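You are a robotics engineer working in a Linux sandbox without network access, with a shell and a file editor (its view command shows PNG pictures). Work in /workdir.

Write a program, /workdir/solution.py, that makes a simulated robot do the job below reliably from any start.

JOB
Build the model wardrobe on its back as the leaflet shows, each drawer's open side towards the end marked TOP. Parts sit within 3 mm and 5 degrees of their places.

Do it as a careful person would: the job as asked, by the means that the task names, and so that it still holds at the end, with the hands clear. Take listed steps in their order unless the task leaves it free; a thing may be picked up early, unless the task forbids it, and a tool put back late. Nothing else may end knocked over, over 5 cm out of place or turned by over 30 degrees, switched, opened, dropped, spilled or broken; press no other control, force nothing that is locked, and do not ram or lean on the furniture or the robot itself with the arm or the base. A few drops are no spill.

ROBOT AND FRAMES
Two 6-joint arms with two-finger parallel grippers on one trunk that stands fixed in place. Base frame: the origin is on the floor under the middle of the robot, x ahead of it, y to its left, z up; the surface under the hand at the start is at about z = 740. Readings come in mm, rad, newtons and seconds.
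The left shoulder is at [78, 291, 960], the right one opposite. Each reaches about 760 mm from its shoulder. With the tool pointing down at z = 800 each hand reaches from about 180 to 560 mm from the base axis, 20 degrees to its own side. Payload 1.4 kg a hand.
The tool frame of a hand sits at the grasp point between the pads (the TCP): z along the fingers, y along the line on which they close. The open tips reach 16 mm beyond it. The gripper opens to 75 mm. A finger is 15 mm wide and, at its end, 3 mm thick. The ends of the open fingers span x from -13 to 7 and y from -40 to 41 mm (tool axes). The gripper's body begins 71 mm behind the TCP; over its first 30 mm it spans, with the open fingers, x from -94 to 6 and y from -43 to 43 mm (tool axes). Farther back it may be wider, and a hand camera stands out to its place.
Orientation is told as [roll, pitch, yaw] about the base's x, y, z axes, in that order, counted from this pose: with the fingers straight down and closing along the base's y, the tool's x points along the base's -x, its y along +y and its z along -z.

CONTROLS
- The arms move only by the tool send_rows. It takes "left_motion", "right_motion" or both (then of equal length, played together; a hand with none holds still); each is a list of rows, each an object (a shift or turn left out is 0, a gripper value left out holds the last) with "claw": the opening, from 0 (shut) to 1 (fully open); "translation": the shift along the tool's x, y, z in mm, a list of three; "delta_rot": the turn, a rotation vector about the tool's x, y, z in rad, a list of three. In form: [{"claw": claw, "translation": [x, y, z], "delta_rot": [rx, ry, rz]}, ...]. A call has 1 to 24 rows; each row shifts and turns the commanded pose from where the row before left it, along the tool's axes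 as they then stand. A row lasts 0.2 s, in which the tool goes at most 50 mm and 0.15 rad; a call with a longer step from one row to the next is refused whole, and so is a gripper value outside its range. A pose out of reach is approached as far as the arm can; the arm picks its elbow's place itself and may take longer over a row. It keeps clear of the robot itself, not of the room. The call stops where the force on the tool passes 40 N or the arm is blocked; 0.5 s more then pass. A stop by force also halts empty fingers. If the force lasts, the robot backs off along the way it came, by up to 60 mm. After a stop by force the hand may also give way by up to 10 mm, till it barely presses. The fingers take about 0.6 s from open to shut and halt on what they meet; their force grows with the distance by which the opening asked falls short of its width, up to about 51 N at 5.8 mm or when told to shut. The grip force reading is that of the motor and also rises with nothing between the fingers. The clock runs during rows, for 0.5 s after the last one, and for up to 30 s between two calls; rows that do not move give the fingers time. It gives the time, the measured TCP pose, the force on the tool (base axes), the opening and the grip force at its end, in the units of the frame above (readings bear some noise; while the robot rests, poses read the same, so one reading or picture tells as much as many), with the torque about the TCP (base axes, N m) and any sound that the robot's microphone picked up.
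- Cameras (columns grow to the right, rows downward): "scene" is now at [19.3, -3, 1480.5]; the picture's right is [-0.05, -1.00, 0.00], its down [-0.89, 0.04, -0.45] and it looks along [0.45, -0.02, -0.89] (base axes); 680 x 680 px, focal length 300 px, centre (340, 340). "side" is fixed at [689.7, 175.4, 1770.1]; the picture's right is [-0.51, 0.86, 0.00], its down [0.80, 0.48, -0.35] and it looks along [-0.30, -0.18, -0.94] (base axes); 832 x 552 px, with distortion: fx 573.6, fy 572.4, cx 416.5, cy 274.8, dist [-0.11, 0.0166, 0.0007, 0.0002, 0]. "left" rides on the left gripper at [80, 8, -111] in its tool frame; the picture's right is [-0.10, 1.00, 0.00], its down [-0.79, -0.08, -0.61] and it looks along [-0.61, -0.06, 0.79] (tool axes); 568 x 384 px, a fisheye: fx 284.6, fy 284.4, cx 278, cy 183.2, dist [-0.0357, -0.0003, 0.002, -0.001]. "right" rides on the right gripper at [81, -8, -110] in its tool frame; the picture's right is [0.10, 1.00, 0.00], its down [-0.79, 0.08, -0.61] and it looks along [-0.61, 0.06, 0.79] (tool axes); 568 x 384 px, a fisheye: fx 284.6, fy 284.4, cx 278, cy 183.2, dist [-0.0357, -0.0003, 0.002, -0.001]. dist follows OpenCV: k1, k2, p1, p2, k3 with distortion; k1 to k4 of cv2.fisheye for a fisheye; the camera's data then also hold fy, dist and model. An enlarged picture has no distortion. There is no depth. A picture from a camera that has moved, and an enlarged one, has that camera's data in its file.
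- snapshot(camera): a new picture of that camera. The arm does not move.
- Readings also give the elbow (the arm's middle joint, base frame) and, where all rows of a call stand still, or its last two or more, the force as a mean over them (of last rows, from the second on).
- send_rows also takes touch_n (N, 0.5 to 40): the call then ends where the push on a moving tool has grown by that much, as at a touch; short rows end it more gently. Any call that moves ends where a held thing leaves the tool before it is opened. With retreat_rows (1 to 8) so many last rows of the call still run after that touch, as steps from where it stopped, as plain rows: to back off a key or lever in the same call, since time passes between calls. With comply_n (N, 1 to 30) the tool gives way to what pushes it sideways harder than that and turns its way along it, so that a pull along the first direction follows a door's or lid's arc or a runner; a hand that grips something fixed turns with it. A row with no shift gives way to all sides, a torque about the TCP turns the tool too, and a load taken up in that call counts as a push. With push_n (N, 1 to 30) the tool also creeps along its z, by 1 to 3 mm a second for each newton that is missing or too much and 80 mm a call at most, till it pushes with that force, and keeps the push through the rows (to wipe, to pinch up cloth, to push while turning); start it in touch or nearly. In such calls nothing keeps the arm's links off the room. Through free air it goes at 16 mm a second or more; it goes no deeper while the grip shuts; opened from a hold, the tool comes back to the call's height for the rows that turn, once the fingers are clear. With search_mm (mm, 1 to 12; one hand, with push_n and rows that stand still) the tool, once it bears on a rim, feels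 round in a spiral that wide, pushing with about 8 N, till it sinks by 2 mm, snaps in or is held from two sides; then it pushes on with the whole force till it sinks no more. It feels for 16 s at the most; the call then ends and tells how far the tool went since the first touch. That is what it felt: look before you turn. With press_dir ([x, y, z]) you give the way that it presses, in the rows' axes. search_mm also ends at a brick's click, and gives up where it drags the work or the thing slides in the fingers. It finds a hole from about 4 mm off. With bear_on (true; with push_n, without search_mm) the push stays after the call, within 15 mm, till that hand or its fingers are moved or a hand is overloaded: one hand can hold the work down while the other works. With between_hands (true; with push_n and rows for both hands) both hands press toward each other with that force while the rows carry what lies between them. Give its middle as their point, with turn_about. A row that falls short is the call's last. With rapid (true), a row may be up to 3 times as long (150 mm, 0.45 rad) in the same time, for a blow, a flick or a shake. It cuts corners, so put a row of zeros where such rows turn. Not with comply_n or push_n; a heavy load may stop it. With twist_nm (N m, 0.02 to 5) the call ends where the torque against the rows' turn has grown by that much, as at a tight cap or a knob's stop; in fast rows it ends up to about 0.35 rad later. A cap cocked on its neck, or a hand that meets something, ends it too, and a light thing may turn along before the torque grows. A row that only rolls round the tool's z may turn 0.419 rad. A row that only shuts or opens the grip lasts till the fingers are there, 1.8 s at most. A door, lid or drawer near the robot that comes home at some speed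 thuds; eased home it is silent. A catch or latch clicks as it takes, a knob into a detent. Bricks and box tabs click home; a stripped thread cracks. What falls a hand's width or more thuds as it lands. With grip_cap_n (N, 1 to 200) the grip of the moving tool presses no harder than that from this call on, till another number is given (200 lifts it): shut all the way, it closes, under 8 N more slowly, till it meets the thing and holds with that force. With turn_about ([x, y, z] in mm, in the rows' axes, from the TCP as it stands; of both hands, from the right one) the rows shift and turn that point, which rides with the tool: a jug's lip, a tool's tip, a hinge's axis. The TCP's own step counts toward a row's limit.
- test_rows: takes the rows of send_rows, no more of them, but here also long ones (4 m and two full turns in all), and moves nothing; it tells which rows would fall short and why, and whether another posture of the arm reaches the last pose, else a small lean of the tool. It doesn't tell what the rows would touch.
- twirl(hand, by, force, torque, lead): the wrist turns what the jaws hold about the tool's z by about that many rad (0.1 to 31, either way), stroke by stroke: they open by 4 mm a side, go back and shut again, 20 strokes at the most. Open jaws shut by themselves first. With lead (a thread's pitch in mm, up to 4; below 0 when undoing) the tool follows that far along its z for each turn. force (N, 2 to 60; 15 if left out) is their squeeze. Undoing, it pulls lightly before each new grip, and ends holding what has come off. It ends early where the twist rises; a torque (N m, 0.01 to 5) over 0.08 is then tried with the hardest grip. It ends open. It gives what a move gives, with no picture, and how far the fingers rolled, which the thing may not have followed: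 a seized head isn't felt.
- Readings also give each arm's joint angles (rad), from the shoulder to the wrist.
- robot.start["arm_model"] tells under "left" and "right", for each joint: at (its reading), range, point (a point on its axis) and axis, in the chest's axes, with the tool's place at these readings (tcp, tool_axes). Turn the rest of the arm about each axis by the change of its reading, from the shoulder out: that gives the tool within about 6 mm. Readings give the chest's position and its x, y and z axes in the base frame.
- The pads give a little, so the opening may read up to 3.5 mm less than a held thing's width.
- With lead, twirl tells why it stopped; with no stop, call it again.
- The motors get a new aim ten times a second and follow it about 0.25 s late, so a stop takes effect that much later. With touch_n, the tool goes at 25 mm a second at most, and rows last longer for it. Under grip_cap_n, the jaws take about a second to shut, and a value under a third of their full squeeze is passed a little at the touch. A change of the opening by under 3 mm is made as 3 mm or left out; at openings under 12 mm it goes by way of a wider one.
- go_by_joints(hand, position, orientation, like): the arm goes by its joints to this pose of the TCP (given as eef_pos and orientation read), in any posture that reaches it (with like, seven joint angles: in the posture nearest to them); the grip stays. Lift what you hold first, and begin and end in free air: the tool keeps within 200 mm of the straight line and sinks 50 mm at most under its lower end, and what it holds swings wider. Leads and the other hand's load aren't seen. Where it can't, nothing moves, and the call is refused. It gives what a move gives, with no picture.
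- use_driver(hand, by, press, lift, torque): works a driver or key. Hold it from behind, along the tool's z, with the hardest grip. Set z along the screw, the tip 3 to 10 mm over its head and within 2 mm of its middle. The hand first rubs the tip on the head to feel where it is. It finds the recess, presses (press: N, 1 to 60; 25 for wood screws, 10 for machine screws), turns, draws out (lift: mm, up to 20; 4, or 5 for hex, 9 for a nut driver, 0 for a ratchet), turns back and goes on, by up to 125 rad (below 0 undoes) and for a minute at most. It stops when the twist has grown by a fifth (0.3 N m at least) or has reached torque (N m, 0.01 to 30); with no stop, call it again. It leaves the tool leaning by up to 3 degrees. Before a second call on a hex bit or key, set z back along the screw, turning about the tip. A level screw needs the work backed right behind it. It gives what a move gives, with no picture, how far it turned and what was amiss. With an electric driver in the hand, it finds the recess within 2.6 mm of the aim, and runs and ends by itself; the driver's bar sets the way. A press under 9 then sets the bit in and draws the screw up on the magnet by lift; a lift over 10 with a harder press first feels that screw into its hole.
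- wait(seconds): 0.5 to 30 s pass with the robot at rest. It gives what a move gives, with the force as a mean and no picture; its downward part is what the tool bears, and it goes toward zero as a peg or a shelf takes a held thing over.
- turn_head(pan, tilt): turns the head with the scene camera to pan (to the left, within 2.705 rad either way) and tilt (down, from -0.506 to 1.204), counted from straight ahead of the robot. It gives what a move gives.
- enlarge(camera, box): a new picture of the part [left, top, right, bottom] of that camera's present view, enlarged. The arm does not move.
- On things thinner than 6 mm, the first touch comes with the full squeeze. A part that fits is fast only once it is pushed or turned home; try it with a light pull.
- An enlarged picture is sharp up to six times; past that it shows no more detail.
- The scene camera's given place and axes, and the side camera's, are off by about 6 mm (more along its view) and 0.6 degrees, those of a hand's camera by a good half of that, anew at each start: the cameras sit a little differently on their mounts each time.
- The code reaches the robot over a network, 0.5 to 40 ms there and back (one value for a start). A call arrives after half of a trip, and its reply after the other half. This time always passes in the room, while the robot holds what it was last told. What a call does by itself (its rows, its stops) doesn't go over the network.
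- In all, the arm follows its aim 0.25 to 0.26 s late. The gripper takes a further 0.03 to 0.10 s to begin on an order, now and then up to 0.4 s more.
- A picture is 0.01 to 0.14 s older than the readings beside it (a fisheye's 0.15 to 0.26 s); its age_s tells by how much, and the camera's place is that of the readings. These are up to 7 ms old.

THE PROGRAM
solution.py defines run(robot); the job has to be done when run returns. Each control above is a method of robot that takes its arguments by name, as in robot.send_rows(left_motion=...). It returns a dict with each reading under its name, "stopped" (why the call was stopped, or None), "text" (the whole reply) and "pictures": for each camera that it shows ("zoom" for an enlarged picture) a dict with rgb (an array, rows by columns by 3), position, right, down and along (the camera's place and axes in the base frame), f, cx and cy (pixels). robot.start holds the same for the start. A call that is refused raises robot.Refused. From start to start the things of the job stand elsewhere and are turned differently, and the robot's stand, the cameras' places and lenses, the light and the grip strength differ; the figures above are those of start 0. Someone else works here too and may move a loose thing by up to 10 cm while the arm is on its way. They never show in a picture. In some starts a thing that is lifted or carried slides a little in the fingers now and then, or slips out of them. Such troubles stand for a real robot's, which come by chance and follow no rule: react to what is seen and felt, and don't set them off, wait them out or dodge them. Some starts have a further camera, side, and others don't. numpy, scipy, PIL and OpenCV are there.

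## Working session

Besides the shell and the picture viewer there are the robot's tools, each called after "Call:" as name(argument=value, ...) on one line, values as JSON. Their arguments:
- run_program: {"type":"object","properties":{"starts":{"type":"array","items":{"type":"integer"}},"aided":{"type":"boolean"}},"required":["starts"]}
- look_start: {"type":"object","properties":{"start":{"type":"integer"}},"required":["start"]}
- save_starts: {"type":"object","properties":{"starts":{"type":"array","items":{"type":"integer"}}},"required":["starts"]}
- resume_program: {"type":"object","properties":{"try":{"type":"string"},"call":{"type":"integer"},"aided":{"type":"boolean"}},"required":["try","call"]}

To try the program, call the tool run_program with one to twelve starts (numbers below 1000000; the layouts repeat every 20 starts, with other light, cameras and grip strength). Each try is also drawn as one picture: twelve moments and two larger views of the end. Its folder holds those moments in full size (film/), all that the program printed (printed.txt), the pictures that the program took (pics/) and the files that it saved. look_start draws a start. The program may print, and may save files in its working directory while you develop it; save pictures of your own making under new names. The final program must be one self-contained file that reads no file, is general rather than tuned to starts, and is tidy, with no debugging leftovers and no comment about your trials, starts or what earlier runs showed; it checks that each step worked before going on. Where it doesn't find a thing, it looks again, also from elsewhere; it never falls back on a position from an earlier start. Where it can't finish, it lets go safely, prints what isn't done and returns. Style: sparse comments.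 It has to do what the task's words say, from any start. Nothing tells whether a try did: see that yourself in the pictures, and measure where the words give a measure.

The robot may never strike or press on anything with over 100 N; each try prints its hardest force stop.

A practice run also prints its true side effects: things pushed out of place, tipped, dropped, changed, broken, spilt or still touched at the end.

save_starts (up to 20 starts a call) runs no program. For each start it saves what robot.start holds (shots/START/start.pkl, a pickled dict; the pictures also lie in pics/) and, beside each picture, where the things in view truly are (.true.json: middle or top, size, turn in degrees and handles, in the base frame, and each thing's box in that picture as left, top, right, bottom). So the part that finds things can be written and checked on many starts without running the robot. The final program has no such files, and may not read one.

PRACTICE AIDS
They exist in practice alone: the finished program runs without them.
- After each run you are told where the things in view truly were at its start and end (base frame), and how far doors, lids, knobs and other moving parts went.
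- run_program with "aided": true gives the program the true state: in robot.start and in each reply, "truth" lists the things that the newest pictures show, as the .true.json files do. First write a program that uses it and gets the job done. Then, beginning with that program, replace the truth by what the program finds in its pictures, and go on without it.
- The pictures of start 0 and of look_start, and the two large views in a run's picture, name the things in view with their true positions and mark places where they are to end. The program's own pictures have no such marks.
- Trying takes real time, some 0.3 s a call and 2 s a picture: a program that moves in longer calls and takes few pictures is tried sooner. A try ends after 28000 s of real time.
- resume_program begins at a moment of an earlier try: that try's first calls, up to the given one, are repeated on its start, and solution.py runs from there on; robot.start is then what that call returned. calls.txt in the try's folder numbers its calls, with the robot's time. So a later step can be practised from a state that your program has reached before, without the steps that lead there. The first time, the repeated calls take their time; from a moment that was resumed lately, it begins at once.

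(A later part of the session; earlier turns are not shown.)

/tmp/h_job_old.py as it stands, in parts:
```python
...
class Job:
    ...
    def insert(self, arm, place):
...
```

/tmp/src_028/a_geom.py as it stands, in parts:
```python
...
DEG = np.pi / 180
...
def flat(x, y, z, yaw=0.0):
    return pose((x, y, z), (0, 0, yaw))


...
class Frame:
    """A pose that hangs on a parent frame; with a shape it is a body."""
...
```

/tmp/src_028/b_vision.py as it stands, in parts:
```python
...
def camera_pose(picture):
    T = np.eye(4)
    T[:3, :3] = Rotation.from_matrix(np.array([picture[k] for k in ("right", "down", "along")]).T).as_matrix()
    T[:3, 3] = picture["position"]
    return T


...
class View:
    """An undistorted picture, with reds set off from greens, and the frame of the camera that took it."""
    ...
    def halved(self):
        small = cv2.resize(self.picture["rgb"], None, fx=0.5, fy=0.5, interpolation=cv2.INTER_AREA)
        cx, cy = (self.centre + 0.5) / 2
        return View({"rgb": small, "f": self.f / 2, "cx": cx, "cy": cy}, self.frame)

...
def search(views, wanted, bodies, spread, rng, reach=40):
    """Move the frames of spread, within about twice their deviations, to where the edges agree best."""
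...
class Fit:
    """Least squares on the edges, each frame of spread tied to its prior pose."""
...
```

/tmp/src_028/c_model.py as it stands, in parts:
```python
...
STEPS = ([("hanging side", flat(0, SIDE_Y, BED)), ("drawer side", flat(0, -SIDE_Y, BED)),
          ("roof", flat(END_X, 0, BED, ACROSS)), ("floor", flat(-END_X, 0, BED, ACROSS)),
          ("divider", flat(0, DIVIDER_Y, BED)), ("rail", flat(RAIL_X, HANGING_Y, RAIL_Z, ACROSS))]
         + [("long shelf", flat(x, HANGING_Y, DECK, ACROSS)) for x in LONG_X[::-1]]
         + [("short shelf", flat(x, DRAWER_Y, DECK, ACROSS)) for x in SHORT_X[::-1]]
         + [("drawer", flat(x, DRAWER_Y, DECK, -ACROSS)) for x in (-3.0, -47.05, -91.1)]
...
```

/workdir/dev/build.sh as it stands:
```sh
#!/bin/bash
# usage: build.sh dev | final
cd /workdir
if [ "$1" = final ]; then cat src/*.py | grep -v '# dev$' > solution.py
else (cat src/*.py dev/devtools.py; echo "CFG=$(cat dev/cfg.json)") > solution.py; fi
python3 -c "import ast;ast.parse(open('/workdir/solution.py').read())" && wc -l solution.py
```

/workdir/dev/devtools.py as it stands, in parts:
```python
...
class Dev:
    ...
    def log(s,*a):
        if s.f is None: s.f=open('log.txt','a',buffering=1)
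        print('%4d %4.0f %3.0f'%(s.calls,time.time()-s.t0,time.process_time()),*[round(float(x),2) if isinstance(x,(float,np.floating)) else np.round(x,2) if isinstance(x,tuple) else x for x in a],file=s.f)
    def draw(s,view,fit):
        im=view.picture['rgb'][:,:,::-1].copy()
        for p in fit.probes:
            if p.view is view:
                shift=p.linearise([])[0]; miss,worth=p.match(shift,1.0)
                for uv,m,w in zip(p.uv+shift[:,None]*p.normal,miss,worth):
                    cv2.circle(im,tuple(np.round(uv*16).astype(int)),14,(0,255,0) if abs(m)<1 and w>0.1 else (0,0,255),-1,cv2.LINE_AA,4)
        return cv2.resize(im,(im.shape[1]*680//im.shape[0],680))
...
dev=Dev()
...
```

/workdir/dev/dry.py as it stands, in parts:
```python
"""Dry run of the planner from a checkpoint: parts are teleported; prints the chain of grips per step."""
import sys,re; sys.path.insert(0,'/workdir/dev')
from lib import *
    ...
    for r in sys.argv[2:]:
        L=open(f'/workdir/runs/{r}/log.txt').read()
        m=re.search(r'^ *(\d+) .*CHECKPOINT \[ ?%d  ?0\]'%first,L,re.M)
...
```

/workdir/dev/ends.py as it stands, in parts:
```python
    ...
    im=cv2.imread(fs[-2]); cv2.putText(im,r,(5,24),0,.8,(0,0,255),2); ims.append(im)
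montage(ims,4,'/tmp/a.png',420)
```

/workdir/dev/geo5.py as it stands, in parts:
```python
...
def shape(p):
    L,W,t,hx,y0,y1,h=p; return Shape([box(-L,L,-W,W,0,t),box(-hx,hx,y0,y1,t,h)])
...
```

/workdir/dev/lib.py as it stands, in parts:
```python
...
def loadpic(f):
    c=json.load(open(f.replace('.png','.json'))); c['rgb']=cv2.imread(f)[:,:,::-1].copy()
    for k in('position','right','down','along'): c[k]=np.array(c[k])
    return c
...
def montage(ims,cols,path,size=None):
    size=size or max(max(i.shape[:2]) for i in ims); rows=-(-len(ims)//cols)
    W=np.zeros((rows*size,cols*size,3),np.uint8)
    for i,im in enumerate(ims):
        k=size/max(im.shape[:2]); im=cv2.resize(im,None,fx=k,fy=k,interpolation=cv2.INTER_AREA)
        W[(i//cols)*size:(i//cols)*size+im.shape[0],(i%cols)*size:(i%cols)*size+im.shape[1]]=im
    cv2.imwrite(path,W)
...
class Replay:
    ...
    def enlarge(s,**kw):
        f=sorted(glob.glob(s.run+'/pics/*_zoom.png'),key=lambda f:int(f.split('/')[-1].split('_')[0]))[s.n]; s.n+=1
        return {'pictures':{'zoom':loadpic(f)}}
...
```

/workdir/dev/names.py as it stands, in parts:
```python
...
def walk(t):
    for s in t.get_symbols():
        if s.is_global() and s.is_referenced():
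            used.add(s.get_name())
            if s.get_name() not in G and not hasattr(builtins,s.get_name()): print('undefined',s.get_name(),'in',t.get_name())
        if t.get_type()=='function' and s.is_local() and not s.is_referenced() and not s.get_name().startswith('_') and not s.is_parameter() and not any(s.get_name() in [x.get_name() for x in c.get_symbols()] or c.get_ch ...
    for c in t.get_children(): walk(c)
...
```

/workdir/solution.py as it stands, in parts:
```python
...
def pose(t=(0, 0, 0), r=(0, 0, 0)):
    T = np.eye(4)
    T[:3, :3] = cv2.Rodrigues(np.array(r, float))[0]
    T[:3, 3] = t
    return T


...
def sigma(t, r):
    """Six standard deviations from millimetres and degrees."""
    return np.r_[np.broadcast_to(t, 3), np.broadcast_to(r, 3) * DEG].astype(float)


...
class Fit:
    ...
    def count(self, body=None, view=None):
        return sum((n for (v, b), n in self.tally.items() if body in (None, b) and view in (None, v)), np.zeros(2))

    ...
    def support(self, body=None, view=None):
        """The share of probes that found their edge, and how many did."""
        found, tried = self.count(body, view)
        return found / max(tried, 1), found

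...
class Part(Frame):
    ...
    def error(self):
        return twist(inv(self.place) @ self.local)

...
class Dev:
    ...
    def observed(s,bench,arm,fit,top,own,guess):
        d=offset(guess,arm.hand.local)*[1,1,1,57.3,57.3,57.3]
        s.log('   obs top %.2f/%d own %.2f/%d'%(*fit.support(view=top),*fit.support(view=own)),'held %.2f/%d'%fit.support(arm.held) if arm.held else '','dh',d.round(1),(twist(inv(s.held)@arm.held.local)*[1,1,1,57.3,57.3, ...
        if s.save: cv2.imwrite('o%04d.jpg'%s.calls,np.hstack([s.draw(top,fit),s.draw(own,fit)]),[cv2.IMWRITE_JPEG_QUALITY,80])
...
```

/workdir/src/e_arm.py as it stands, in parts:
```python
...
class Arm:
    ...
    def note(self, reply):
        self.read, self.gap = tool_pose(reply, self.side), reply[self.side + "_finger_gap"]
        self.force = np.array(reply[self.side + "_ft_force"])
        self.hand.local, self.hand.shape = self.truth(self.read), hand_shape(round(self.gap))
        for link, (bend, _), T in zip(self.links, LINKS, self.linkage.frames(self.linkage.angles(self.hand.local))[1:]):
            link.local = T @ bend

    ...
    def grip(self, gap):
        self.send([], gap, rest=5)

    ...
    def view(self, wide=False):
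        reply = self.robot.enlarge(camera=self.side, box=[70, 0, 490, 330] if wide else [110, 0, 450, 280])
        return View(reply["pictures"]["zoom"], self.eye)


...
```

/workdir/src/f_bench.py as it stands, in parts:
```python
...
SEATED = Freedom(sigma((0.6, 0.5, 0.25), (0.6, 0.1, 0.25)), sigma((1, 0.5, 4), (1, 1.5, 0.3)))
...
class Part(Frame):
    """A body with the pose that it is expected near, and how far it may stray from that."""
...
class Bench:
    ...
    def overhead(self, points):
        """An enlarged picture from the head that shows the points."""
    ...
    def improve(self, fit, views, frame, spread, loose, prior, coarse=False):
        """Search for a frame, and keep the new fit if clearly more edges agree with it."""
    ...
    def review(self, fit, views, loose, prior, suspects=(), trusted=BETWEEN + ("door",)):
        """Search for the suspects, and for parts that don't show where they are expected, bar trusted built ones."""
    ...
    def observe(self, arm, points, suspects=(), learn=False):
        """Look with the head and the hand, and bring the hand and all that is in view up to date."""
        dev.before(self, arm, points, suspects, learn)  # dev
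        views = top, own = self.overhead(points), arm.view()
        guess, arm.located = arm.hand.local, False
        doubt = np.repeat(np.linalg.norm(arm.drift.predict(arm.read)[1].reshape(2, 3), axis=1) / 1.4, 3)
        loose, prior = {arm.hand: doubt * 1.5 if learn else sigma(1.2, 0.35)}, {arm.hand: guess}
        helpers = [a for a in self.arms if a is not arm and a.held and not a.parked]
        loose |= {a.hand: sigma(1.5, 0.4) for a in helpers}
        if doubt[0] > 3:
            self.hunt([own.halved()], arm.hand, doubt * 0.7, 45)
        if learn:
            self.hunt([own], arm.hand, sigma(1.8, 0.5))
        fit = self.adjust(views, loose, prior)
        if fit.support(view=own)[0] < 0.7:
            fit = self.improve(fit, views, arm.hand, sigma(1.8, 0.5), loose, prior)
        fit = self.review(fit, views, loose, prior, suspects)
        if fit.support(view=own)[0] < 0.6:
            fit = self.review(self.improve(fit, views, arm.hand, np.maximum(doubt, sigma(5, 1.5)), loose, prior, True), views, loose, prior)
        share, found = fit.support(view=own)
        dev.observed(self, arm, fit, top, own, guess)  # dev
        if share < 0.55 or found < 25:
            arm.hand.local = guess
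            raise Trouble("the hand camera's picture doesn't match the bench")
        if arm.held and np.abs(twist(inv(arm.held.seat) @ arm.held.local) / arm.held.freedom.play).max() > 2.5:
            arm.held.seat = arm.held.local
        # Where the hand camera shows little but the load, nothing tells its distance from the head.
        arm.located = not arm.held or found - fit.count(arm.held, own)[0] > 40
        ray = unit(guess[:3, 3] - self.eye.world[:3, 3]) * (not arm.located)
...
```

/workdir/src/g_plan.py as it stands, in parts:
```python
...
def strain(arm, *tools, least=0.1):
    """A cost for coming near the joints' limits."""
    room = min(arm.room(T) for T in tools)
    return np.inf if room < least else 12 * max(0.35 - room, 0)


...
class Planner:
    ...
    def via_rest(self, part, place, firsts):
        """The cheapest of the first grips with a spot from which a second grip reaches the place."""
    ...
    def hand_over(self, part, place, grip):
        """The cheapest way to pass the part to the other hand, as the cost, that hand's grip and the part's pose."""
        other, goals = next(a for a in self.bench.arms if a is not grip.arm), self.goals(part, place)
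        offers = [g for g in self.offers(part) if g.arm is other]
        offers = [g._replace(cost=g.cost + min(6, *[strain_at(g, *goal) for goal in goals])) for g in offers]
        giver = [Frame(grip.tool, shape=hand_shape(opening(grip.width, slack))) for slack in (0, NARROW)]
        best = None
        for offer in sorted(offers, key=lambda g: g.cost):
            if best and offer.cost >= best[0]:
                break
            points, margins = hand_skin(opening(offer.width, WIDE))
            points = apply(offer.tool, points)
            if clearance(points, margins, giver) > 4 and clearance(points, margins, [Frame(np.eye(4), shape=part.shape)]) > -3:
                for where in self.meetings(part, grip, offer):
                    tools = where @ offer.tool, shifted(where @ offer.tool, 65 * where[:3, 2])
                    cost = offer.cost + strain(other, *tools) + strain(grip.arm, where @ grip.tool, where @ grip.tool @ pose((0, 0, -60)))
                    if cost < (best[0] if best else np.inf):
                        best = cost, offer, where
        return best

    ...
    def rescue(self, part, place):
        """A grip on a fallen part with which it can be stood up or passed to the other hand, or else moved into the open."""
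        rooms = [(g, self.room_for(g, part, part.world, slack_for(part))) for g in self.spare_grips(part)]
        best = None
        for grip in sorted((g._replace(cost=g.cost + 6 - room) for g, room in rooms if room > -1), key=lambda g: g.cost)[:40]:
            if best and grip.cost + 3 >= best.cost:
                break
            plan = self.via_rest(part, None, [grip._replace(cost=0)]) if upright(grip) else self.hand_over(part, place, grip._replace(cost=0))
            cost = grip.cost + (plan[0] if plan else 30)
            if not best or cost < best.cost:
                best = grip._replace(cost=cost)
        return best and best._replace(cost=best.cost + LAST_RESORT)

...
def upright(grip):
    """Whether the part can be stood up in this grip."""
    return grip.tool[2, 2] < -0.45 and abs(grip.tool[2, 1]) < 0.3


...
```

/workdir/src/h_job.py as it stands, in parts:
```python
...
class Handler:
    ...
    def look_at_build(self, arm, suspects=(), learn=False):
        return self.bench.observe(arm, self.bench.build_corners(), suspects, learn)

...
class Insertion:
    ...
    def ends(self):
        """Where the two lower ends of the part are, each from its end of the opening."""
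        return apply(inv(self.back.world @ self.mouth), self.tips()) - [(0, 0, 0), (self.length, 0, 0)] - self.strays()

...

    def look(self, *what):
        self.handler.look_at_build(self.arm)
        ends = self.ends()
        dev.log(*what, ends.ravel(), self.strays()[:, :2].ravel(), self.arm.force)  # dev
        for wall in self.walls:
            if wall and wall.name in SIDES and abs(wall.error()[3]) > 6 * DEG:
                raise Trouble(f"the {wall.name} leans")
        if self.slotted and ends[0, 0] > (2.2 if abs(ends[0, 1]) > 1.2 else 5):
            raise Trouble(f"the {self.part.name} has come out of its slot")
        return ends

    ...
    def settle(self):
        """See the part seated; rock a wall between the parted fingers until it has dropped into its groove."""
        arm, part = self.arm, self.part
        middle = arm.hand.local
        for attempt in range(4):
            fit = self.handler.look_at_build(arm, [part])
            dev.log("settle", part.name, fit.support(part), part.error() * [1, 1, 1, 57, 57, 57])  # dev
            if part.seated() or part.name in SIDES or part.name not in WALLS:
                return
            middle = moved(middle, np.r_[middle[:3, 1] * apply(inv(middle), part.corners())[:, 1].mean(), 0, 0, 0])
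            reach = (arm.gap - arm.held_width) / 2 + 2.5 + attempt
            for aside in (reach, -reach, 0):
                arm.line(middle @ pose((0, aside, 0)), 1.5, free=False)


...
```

```bash
cd /workdir && python3 - <<'E'
import re
J='src/h_job.py'
s=open(J).read()
s=s.replace("def look(self, *what):","def look(self):").replace("dev.log(*what, ends.ravel()","dev.log(dev.caller(), ends.ravel()")
s,n=re.subn(r'self\.look\("[a-z ]+"(?:, [^()]*)?\)','self.look()',s); print(n)
s=s.replace("""            fit = self.handler.look_at_build(arm, [part])
            dev.log("settle", part.name, fit.support(part), part.error()""","""            self.handler.look_at_build(arm, [part])
            dev.log("settle", part.name, part.error()""")
open(J,'w').write(s)
d=open('dev/devtools.py').read()
d=d.replace("    def draw(s,view,fit):","    def caller(s):\n        import sys; f=sys._getframe(2); return f.f_code.co_name+' '+' '.join(str(np.round(f.f_locals[k],1)) for k in ('goal','beyond','sway','height','inset') if k in f.f_locals)\n    def draw(s,view,fit):",1)
open('dev/devtools.py','w').write(d)
E
grep -n "self.look(" src/h_job.py | grep -v "self.look()"; dev/build.sh final; cat > /tmp/unused.py <<'E'
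import ast,re
src=open('/workdir/solution.py').read(); tree=ast.parse(src)
for fn in [n for n in ast.walk(tree) if isinstance(n,ast.FunctionDef)]:
    loads={n.id for n in ast.walk(fn) if isinstance(n,ast.Name) and isinstance(n.ctx,ast.Load)}
    stores={n.id for n in ast.walk(fn) if isinstance(n,ast.Name) and isinstance(n.ctx,ast.Store)}
    args={a.arg for a in fn.args.args+([fn.args.vararg] if fn.args.vararg else [])}
    un=(stores|args)-loads-{'_','self'}
    if un: print(fn.name,un)
words=re.findall(r'[A-Za-z_]\w*',src)
import collections; c=collections.Counter(words)
for n in ast.walk(tree):
    if isinstance(n,(ast.FunctionDef,ast.ClassDef)) and c[n.name]==1: print('unused def',n.name)
    if isinstance(n,ast.Name) and isinstance(n.ctx,ast.Store) and c[n.id]==1: print('unused name',n.id)
st={n.attr for n in ast.walk(tree) if isinstance(n,ast.Attribute) and isinstance(n.ctx,ast.Store)}
ld={n.attr for n in ast.walk(tree) if isinstance(n,ast.Attribute) and isinstance(n.ctx,ast.Load)}
print('attrs never read',st-ld)
print('long lines',[(i+1,len(l)) for i,l in enumerate(src.split('\n')) if len(l)>135])
print([l for l in src.split('\n') if 'dev' in l or 'open(' in l or 'print(' in l])
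E
python3 /tmp/unused.py; sed -n 1,17p solution.py; grep -n "#" solution.py | grep -v -- "# ---"
```

```text
12
2554 solution.py
outline {'eye'}
observe {'top'}
attrs never read {'force'}
long lines [(1307, 140), (1747, 138), (1765, 142)]
['    """Six standard deviations from millimetres and degrees."""', '    """Move the frames of spread, within about twice their deviations, to where the edges agree best."""', '        """The expected error and its standard deviations."""', '                print(f"Setback: {trouble}.")', '                print(f"The {arm.side} hand is not clear: {trouble}.")', '        print("Not done: " + ", ".join(undone) + "." if undone else "The wardrobe is built.")']
import collections
import contextlib
import functools
import itertools

import cv2
import numpy as np
from scipy import ndimage
from scipy.spatial import cKDTree
from scipy.spatial.transform import Rotation

DEG = np.pi / 180
UP = np.array([0.0, 0.0, 1.0])


# ---------------------------------------------------------------- poses

710:# The leaflet's steps. Places are in the back panel's frame, whose x points to the end marked TOP.
726:# Slices of a finger: from z, to z, farthest x, thickness.
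847:# A search or a fit that comes up empty is a setback like any other.
896:# How far each joint jumps when it breaks away from friction.
1110:# For each kind of thing: the turns to try, the grid's pitch and how many candidates to check.
1114:# How far a part strays from its expected pose as a rule, and how far to search when it isn't there.
1314:        # Where the hand camera shows little but the load, nothing tells its distance from the head.
2455:            # A wall that bears other parts stays in; what went in last may be wedging it.
```

```bash
cd /workdir && python3 - <<'E'
def sub(f,a,b,n=1):
    s=open(f).read(); assert s.count(a)>=1,(f,a); assert n==0 or s.count(a)==n,(f,a,s.count(a)); open(f,'w').write(s.replace(a,b))
A,B,P,J='src/e_arm.py','src/f_bench.py','src/g_plan.py','src/h_job.py'
sub(B,"views = top, own = self.overhead(points), arm.view()","views = self.overhead(points), arm.view()\n        own = views[1]")
sub(B,"dev.observed(self, arm, fit, top, own, guess)","dev.observed(self, arm, fit, views[0], own, guess)")
sub(A,"""np.array(reply[self.side + "_ft_force"])\n""","""np.array(reply[self.side + "_ft_force"])  # dev\n""")
sub(B,"""            fit = self.review(self.improve(fit, views, arm.hand, np.maximum(doubt, sigma(5, 1.5)), loose, prior, True), views, loose, prior)
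""","""            fit = self.improve(fit, views, arm.hand, np.maximum(doubt, sigma(5, 1.5)), loose, prior, coarse=True)
            fit = self.review(fit, views, loose, prior)
""")
sub(P,"""                    cost = offer.cost + strain(other, *tools) + strain(grip.arm, where @ grip.tool, where @ grip.tool @ pose((0, 0, -60)))
""","""                    cost = offer.cost + strain(other, *tools)
                    cost += strain(grip.arm, where @ grip.tool, where @ grip.tool @ pose((0, 0, -60)))
""")
sub(P,"""        for grip in sorted((g._replace(cost=g.cost + 6 - room) for g, room in rooms if room > -1), key=lambda g: g.cost)[:40]:
            if best and grip.cost + 3 >= best.cost:
                break
            plan = self.via_rest(part, None, [grip._replace(cost=0)]) if upright(grip) else self.hand_over(part, place, grip._replace(cost=0))
""","""        for grip in sorted((g._replace(cost=g.cost + 6 - room) for g, room in rooms if room > -1), key=lambda g: g.cost)[:40]:
            if best and grip.cost + 3 >= best.cost:
                break
            held = grip._replace(cost=0)
            plan = self.via_rest(part, None, [held]) if upright(grip) else self.hand_over(part, place, held)
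""")
E
dev/build.sh final; python3 /tmp/unused.py | head -4; OMP_NUM_THREADS=1 timeout 200 python3 dev/dry.py 15 030_start55 024_start22 | head -8; rm -rf /tmp/src_031; cp -r src /tmp/src_031; cp solution.py /tmp/solution_031.py; python3 -c "
import importlib.util as u; s=u.spec_from_file_location('s','/workdir/solution.py'); m=u.module_from_spec(s); s.loader.exec_module(m); print(m.run)"; rm -rf __pycache__
```

```text
2557 solution.py
outline {'eye'}
attrs never read set()
long lines []
['    """Six standard deviations from millimetres and degrees."""', '    """Move the frames of spread, within about twice their deviations, to where the edges agree best."""', '        """The expected error and its standard deviations."""', '                print(f"Setback: {trouble}.")', '                print(f"The {arm.side} hand is not clear: {trouble}.")', '        print("Not done: " + ", ".join(undone) + "." if undone else "The wardrobe is built.")']
030_start55 (0, 0) l3 | l2
030_start55 (0, 1) l1 | l4
030_start55 (1, 0) l8,down,l1 | l2
030_start55 (1, 1) l1 | l5
024_start22 (0, 0) l8,down,l2 | l10,down,l2
024_start22 (0, 1) l2 | l10,down,l2
024_start22 (1, 0) l8,down,l2 | r117,down,r1
024_start22 (1, 1) l2 | r117,down,r1
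<function run at 0x7f9c77af13a0>
```

Call:
run_program(starts=[75,90,58,59])

```text
start 75: the program ran to its end; ended at 1519 s after 1256 calls; force stops 0; side effects: none; picture: runs/031_start75/film.png
truly, at the start (base frame, mm): grooved back panel middle [408.0, -25.0, 747.0], turned -91.0 degrees; hanging bay side middle [463.0, 145.0, 782.0], turned -90.0 degrees; drawer bay side middle [463.0, -225.0, 782.0], turned -90.0 degrees; model floor board middle [463.0, 185.0, 782.0], turned -90.0 degrees; model roof board middle [463.0, 225.0, 782.0], turned -90.0 degrees; model divider middle [463.0, -185.0, 782.0], turned -90.0 degrees; model clothes rail middle [465.0, 414.0, 762.0], turned -90.0 degrees; long model shelf middle [387.0, 265.0, 774.0], turned -90.0 degrees; long model shelf middle [539.0, 265.0, 774.0], turned -90.0 degrees; short model shelf middle [390.0, -265.0, 774.0], turned -90.0 degrees; short model shelf middle [536.0, -265.0, 774.0], turned -90.0 degrees; short model shelf middle [390.0, -305.0, 774.0], turned -90.0 degrees; short model shelf middle [536.0, -305.0, 774.0], turned -90.0 degrees; model drawer insert middle [305.0, -398.0, 776.0], turned 29.0 degrees; model drawer insert middle [585.0, -482.0, 776.0], turned 67.0 degrees; model drawer insert middle [499.0, -387.0, 776.0], turned -179.0 degrees
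truly, at the end (base frame, mm): grooved back panel middle [369.0, -23.0, 747.0], turned -91.0 degrees; hanging bay side middle [370.0, 84.0, 782.0], turned -91.0 degrees; drawer bay side middle [367.0, -131.0, 782.0], turned -91.0 degrees; model floor board middle [254.0, -22.0, 782.0], turned -1.0 degrees; model roof board middle [484.0, -25.0, 782.0], turned -1.0 degrees; model divider middle [369.0, -45.0, 782.0], turned -91.0 degrees; model clothes rail middle [412.0, 19.0, 788.0], turned 179.0 degrees; long model shelf middle [445.0, 19.0, 781.0], turned 180.0 degrees; long model shelf middle [299.0, 20.0, 781.0], turned 179.0 degrees; short model shelf middle [433.0, -89.0, 781.0], turned -1.0 degrees; short model shelf middle [343.0, -88.0, 781.0], turned -1.0 degrees; short model shelf middle [387.0, -88.0, 781.0], turned -1.0 degrees; short model shelf middle [299.0, -87.0, 781.0], turned -1.0 degrees; model drawer insert middle [321.0, -87.0, 791.0], turned -91.0 degrees; model drawer insert middle [277.0, -87.0, 791.0], turned -91.0 degrees; model drawer insert middle [365.0, -88.0, 791.0], turned -91.0 degrees
Setback: the hand camera's picture doesn't match the bench.
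The wardrobe is built.

start 90: the program ran to its end; ended at 1436 s after 1174 calls; force stops 0; side effects: none; picture: runs/031_start90/film.png
truly, at the start (base frame, mm): grooved back panel middle [408.0, -22.0, 747.0], turned -91.0 degrees; hanging bay side middle [463.0, 145.0, 782.0], turned -90.0 degrees; drawer bay side middle [463.0, -225.0, 782.0], turned -90.0 degrees; model floor board middle [463.0, 185.0, 782.0], turned -90.0 degrees; model roof board middle [463.0, 225.0, 782.0], turned -90.0 degrees; model divider middle [463.0, -185.0, 782.0], turned -90.0 degrees; model clothes rail middle [465.0, 414.0, 762.0], turned -90.0 degrees; long model shelf middle [387.0, 265.0, 774.0], turned -90.0 degrees; long model shelf middle [539.0, 265.0, 774.0], turned -90.0 degrees; short model shelf middle [390.0, -265.0, 774.0], turned -90.0 degrees; short model shelf middle [536.0, -265.0, 774.0], turned -90.0 degrees; short model shelf middle [390.0, -305.0, 774.0], turned -90.0 degrees; short model shelf middle [536.0, -305.0, 774.0], turned -90.0 degrees; model drawer insert middle [508.0, -388.0, 776.0], turned 149.0 degrees; model drawer insert middle [281.0, -398.0, 776.0], turned -42.0 degrees; model drawer insert middle [692.0, -384.0, 776.0], turned -59.0 degrees
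truly, at the end (base frame, mm): grooved back panel middle [363.0, -22.0, 747.0], turned -91.0 degrees; hanging bay side middle [364.0, 86.0, 782.0], turned -91.0 degrees; drawer bay side middle [361.0, -130.0, 782.0], turned -91.0 degrees; model floor board middle [249.0, -20.0, 782.0], turned -1.0 degrees; model roof board middle [478.0, -23.0, 782.0], turned -1.0 degrees; model divider middle [363.0, -44.0, 782.0], turned -91.0 degrees; model clothes rail middle [406.0, 20.0, 788.0], turned 179.0 degrees; long model shelf middle [439.0, 20.0, 781.0], turned 179.0 degrees; long model shelf middle [294.0, 22.0, 781.0], turned 179.0 degrees; short model shelf middle [427.0, -87.0, 781.0], turned -1.0 degrees; short model shelf middle [293.0, -85.0, 781.0], turned -1.0 degrees; short model shelf middle [381.0, -87.0, 781.0], turned -1.0 degrees; short model shelf middle [337.0, -86.0, 781.0], turned -1.0 degrees; model drawer insert middle [359.0, -86.0, 791.0], turned -91.0 degrees; model drawer insert middle [315.0, -86.0, 791.0], turned -91.0 degrees; model drawer insert middle [271.0, -85.0, 791.0], turned -91.0 degrees
Setback: the drawer is not where it was.
The wardrobe is built.

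start 58: the program ran to its end; ended at 1423 s after 1179 calls; force stops 0; side effects: none; picture: runs/031_start58/film.png
truly, at the start (base frame, mm): grooved back panel middle [430.0, -19.0, 747.0], turned -88.0 degrees; hanging bay side middle [463.0, 145.0, 782.0], turned -90.0 degrees; drawer bay side middle [463.0, -225.0, 782.0], turned -90.0 degrees; model floor board middle [463.0, 185.0, 782.0], turned -90.0 degrees; model roof board middle [463.0, 225.0, 782.0], turned -90.0 degrees; model divider middle [463.0, -185.0, 782.0], turned -90.0 degrees; model clothes rail middle [465.0, 414.0, 762.0], turned -90.0 degrees; long model shelf middle [387.0, 265.0, 774.0], turned -90.0 degrees; long model shelf middle [539.0, 265.0, 774.0], turned -90.0 degrees; short model shelf middle [390.0, -265.0, 774.0], turned -90.0 degrees; short model shelf middle [536.0, -265.0, 774.0], turned -90.0 degrees; short model shelf middle [390.0, -305.0, 774.0], turned -90.0 degrees; short model shelf middle [536.0, -305.0, 774.0], turned -90.0 degrees; model drawer insert middle [291.0, -376.0, 776.0], turned 122.0 degrees; model drawer insert middle [430.0, -431.0, 776.0], turned -148.0 degrees; model drawer insert middle [612.0, -436.0, 776.0], turned -41.0 degrees
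truly, at the end (base frame, mm): grooved back panel middle [365.0, -23.0, 747.0], turned -89.0 degrees; hanging bay side middle [362.0, 85.0, 782.0], turned -89.0 degrees; drawer bay side middle [367.0, -131.0, 782.0], turned -89.0 degrees; model floor board middle [250.0, -26.0, 782.0], turned 1.0 degrees; model roof board middle [480.0, -20.0, 782.0], turned 1.0 degrees; model divider middle [366.0, -45.0, 782.0], turned -89.0 degrees; model clothes rail middle [407.0, 21.0, 788.0], turned -179.0 degrees; long model shelf middle [439.0, 22.0, 781.0], turned -179.0 degrees; long model shelf middle [294.0, 18.0, 781.0], turned -179.0 degrees; short model shelf middle [432.0, -86.0, 781.0], turned 1.0 degrees; short model shelf middle [297.0, -89.0, 781.0], turned 1.0 degrees; short model shelf middle [386.0, -87.0, 781.0], turned 1.0 degrees; short model shelf middle [341.0, -88.0, 781.0], turned 1.0 degrees; model drawer insert middle [363.0, -87.0, 791.0], turned -89.0 degrees; model drawer insert middle [319.0, -88.0, 791.0], turned -89.0 degrees; model drawer insert middle [275.0, -89.0, 791.0], turned -89.0 degrees
The wardrobe is built.

start 59: the program ran to its end; ended at 1575 s after 1349 calls; force stops 0; side effects: none; picture: runs/031_start59/film.png
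truly, at the start (base frame, mm): grooved back panel middle [431.0, -27.0, 747.0], turned -90.0 degrees; hanging bay side middle [463.0, 145.0, 782.0], turned -90.0 degrees; drawer bay side middle [463.0, -225.0, 782.0], turned -90.0 degrees; model floor board middle [463.0, 185.0, 782.0], turned -90.0 degrees; model roof board middle [463.0, 225.0, 782.0], turned -90.0 degrees; model divider middle [463.0, -185.0, 782.0], turned -90.0 degrees; model clothes rail middle [465.0, 414.0, 762.0], turned -90.0 degrees; long model shelf middle [387.0, 265.0, 774.0], turned -90.0 degrees; long model shelf middle [539.0, 265.0, 774.0], turned -90.0 degrees; short model shelf middle [390.0, -265.0, 774.0], turned -90.0 degrees; short model shelf middle [536.0, -265.0, 774.0], turned -90.0 degrees; short model shelf middle [390.0, -305.0, 774.0], turned -90.0 degrees; short model shelf middle [536.0, -305.0, 774.0], turned -90.0 degrees; model drawer insert middle [277.0, -435.0, 776.0], turned -104.0 degrees; model drawer insert middle [395.0, -355.0, 776.0], turned -162.0 degrees; model drawer insert middle [514.0, -501.0, 776.0], turned 131.0 degrees
truly, at the end (base frame, mm): grooved back panel middle [364.0, -23.0, 747.0], turned -89.0 degrees; hanging bay side middle [362.0, 85.0, 782.0], turned -89.0 degrees; drawer bay side middle [364.0, -130.0, 782.0], turned -89.0 degrees; model floor board middle [249.0, -23.0, 782.0], turned 1.0 degrees; model roof board middle [478.0, -21.0, 782.0], turned 1.0 degrees; model divider middle [364.0, -45.0, 782.0], turned -90.0 degrees; model clothes rail middle [406.0, 21.0, 788.0], turned -179.0 degrees; long model shelf middle [438.0, 21.0, 781.0], turned -179.0 degrees; long model shelf middle [293.0, 19.0, 781.0], turned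 -180.0 degrees; short model shelf middle [429.0, -86.0, 781.0], turned 0.0 degrees; short model shelf middle [383.0, -87.0, 781.0], turned 1.0 degrees; short model shelf middle [295.0, -88.0, 781.0], turned 1.0 degrees; short model shelf middle [339.0, -87.0, 781.0], turned 1.0 degrees; model drawer insert middle [316.0, -87.0, 791.0], turned -89.0 degrees; model drawer insert middle [273.0, -88.0, 791.0], turned -89.0 degrees; model drawer insert middle [360.0, -87.0, 791.0], turned -90.0 degrees
Setback: the left arm stopped in row 18 (left hand): the held thing left the tool; the commanded pose is now the measured one.
Setback: the drawer is not where it was.
The wardrobe is built.
```

```bash
cd /workdir; ls runs/031_start75 | head; ls runs/031_start75/pics | tail -4; cat > dev/doors.py <<'E'
"""Measure the doors in a run's last head picture of the build, with a fresh model."""
import sys; sys.path.insert(0,'/workdir/dev')
from lib import *
ims=[]
for r in sys.argv[1:]:
    run='/workdir/runs/'+r
    fs=sorted(glob.glob(run+'/pics/*_zoom.png'),key=lambda f:int(f.split('/')[-1].split('_')[0]))
    pic=loadpic(fs[-2]); eye=Frame(camera_pose(pic)); view=View(pic,eye); rng=np.random.default_rng(0)
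    c=np.array(pic['position']); h,w=pic['rgb'].shape[:2]
    ray=pic['along']+pic['right']*(w/2-pic['cx'])/pic['f']+pic['down']*(h/2-pic['cy'])/pic['f']; mid=c+ray*(785-c[2])/ray[2]
    best=None
    for yaw in (0,-6,6,90,-90,180,84,96,-84,-96):
        back=Part('back',flat(mid[0],mid[1],740,yaw*DEG)); parts=[back]
        for k,(n,pl) in enumerate(STEPS):
            p=Part(n,pl,back); p.place=pl; p.step=k; parts.append(p)
        search([view.halved()],parts,parts,{back:sigma((6,6,0.1),(0.1,0.1,3))},rng,45)
        search([view],parts,parts,{back:sigma((2,2,3),(0.3,0.3,1))},rng,30)
        fit=Fit([view],parts,parts,{back:sigma((5,5,8),(0.8,0.8,2))})
        if best is None or fit.support()[0]>best[0]: best=fit.support()[0],parts
        if best[0]>0.6: break
    parts=best[1]; back=parts[0]
    for d in parts[-2:]: search([view],parts[-2:],parts,{d:sigma((1,1.2,0.5),(0.4,0.2,0.3))},rng,20)
    spread={back:sigma((5,5,8),(0.8,0.8,2))}|{p:SEATED.play for p in parts[1:-2]}|{p:sigma((2,2,1),(1,0.5,1)) for p in parts[-2:]}
    fit=Fit([view],parts,parts,spread,{p:p.place for p in parts[1:]})
    print(r,'support %.2f'%fit.support()[0],*['| door %.2f mm %.1f deg (edges %.2f)'%(np.linalg.norm(d.error()[:3]),np.linalg.norm(d.error()[3:])/DEG,fit.support(d)[0]) for d in parts[-2:]],flush=True)
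    im=cv2.imread(fs[-2]); cv2.putText(im,r,(5,24),0,.8,(0,0,255),2); ims.append(im)
montage(ims,4,'/tmp/a.png',420)
E
OMP_NUM_THREADS=1 timeout 400 python3 dev/doors.py 031_start75 031_start90 031_start58 031_start59
```

```text
calls.txt
film
film.png
pics
printed.txt
solution.py
998_zoom.json
998_zoom.png
999_zoom.json
999_zoom.png
031_start75 support 0.98 | door 1.04 mm 0.5 deg (edges 0.98) | door 2.00 mm 0.5 deg (edges 0.93)
031_start90 support 0.95 | door 0.93 mm 0.4 deg (edges 0.99) | door 1.93 mm 0.5 deg (edges 0.88)
031_start58 support 0.96 | door 0.74 mm 0.2 deg (edges 0.98) | door 1.25 mm 0.7 deg (edges 1.00)
031_start59 support 0.96 | door 0.95 mm 0.3 deg (edges 0.97) | door 1.62 mm 0.3 deg (edges 0.98)
```

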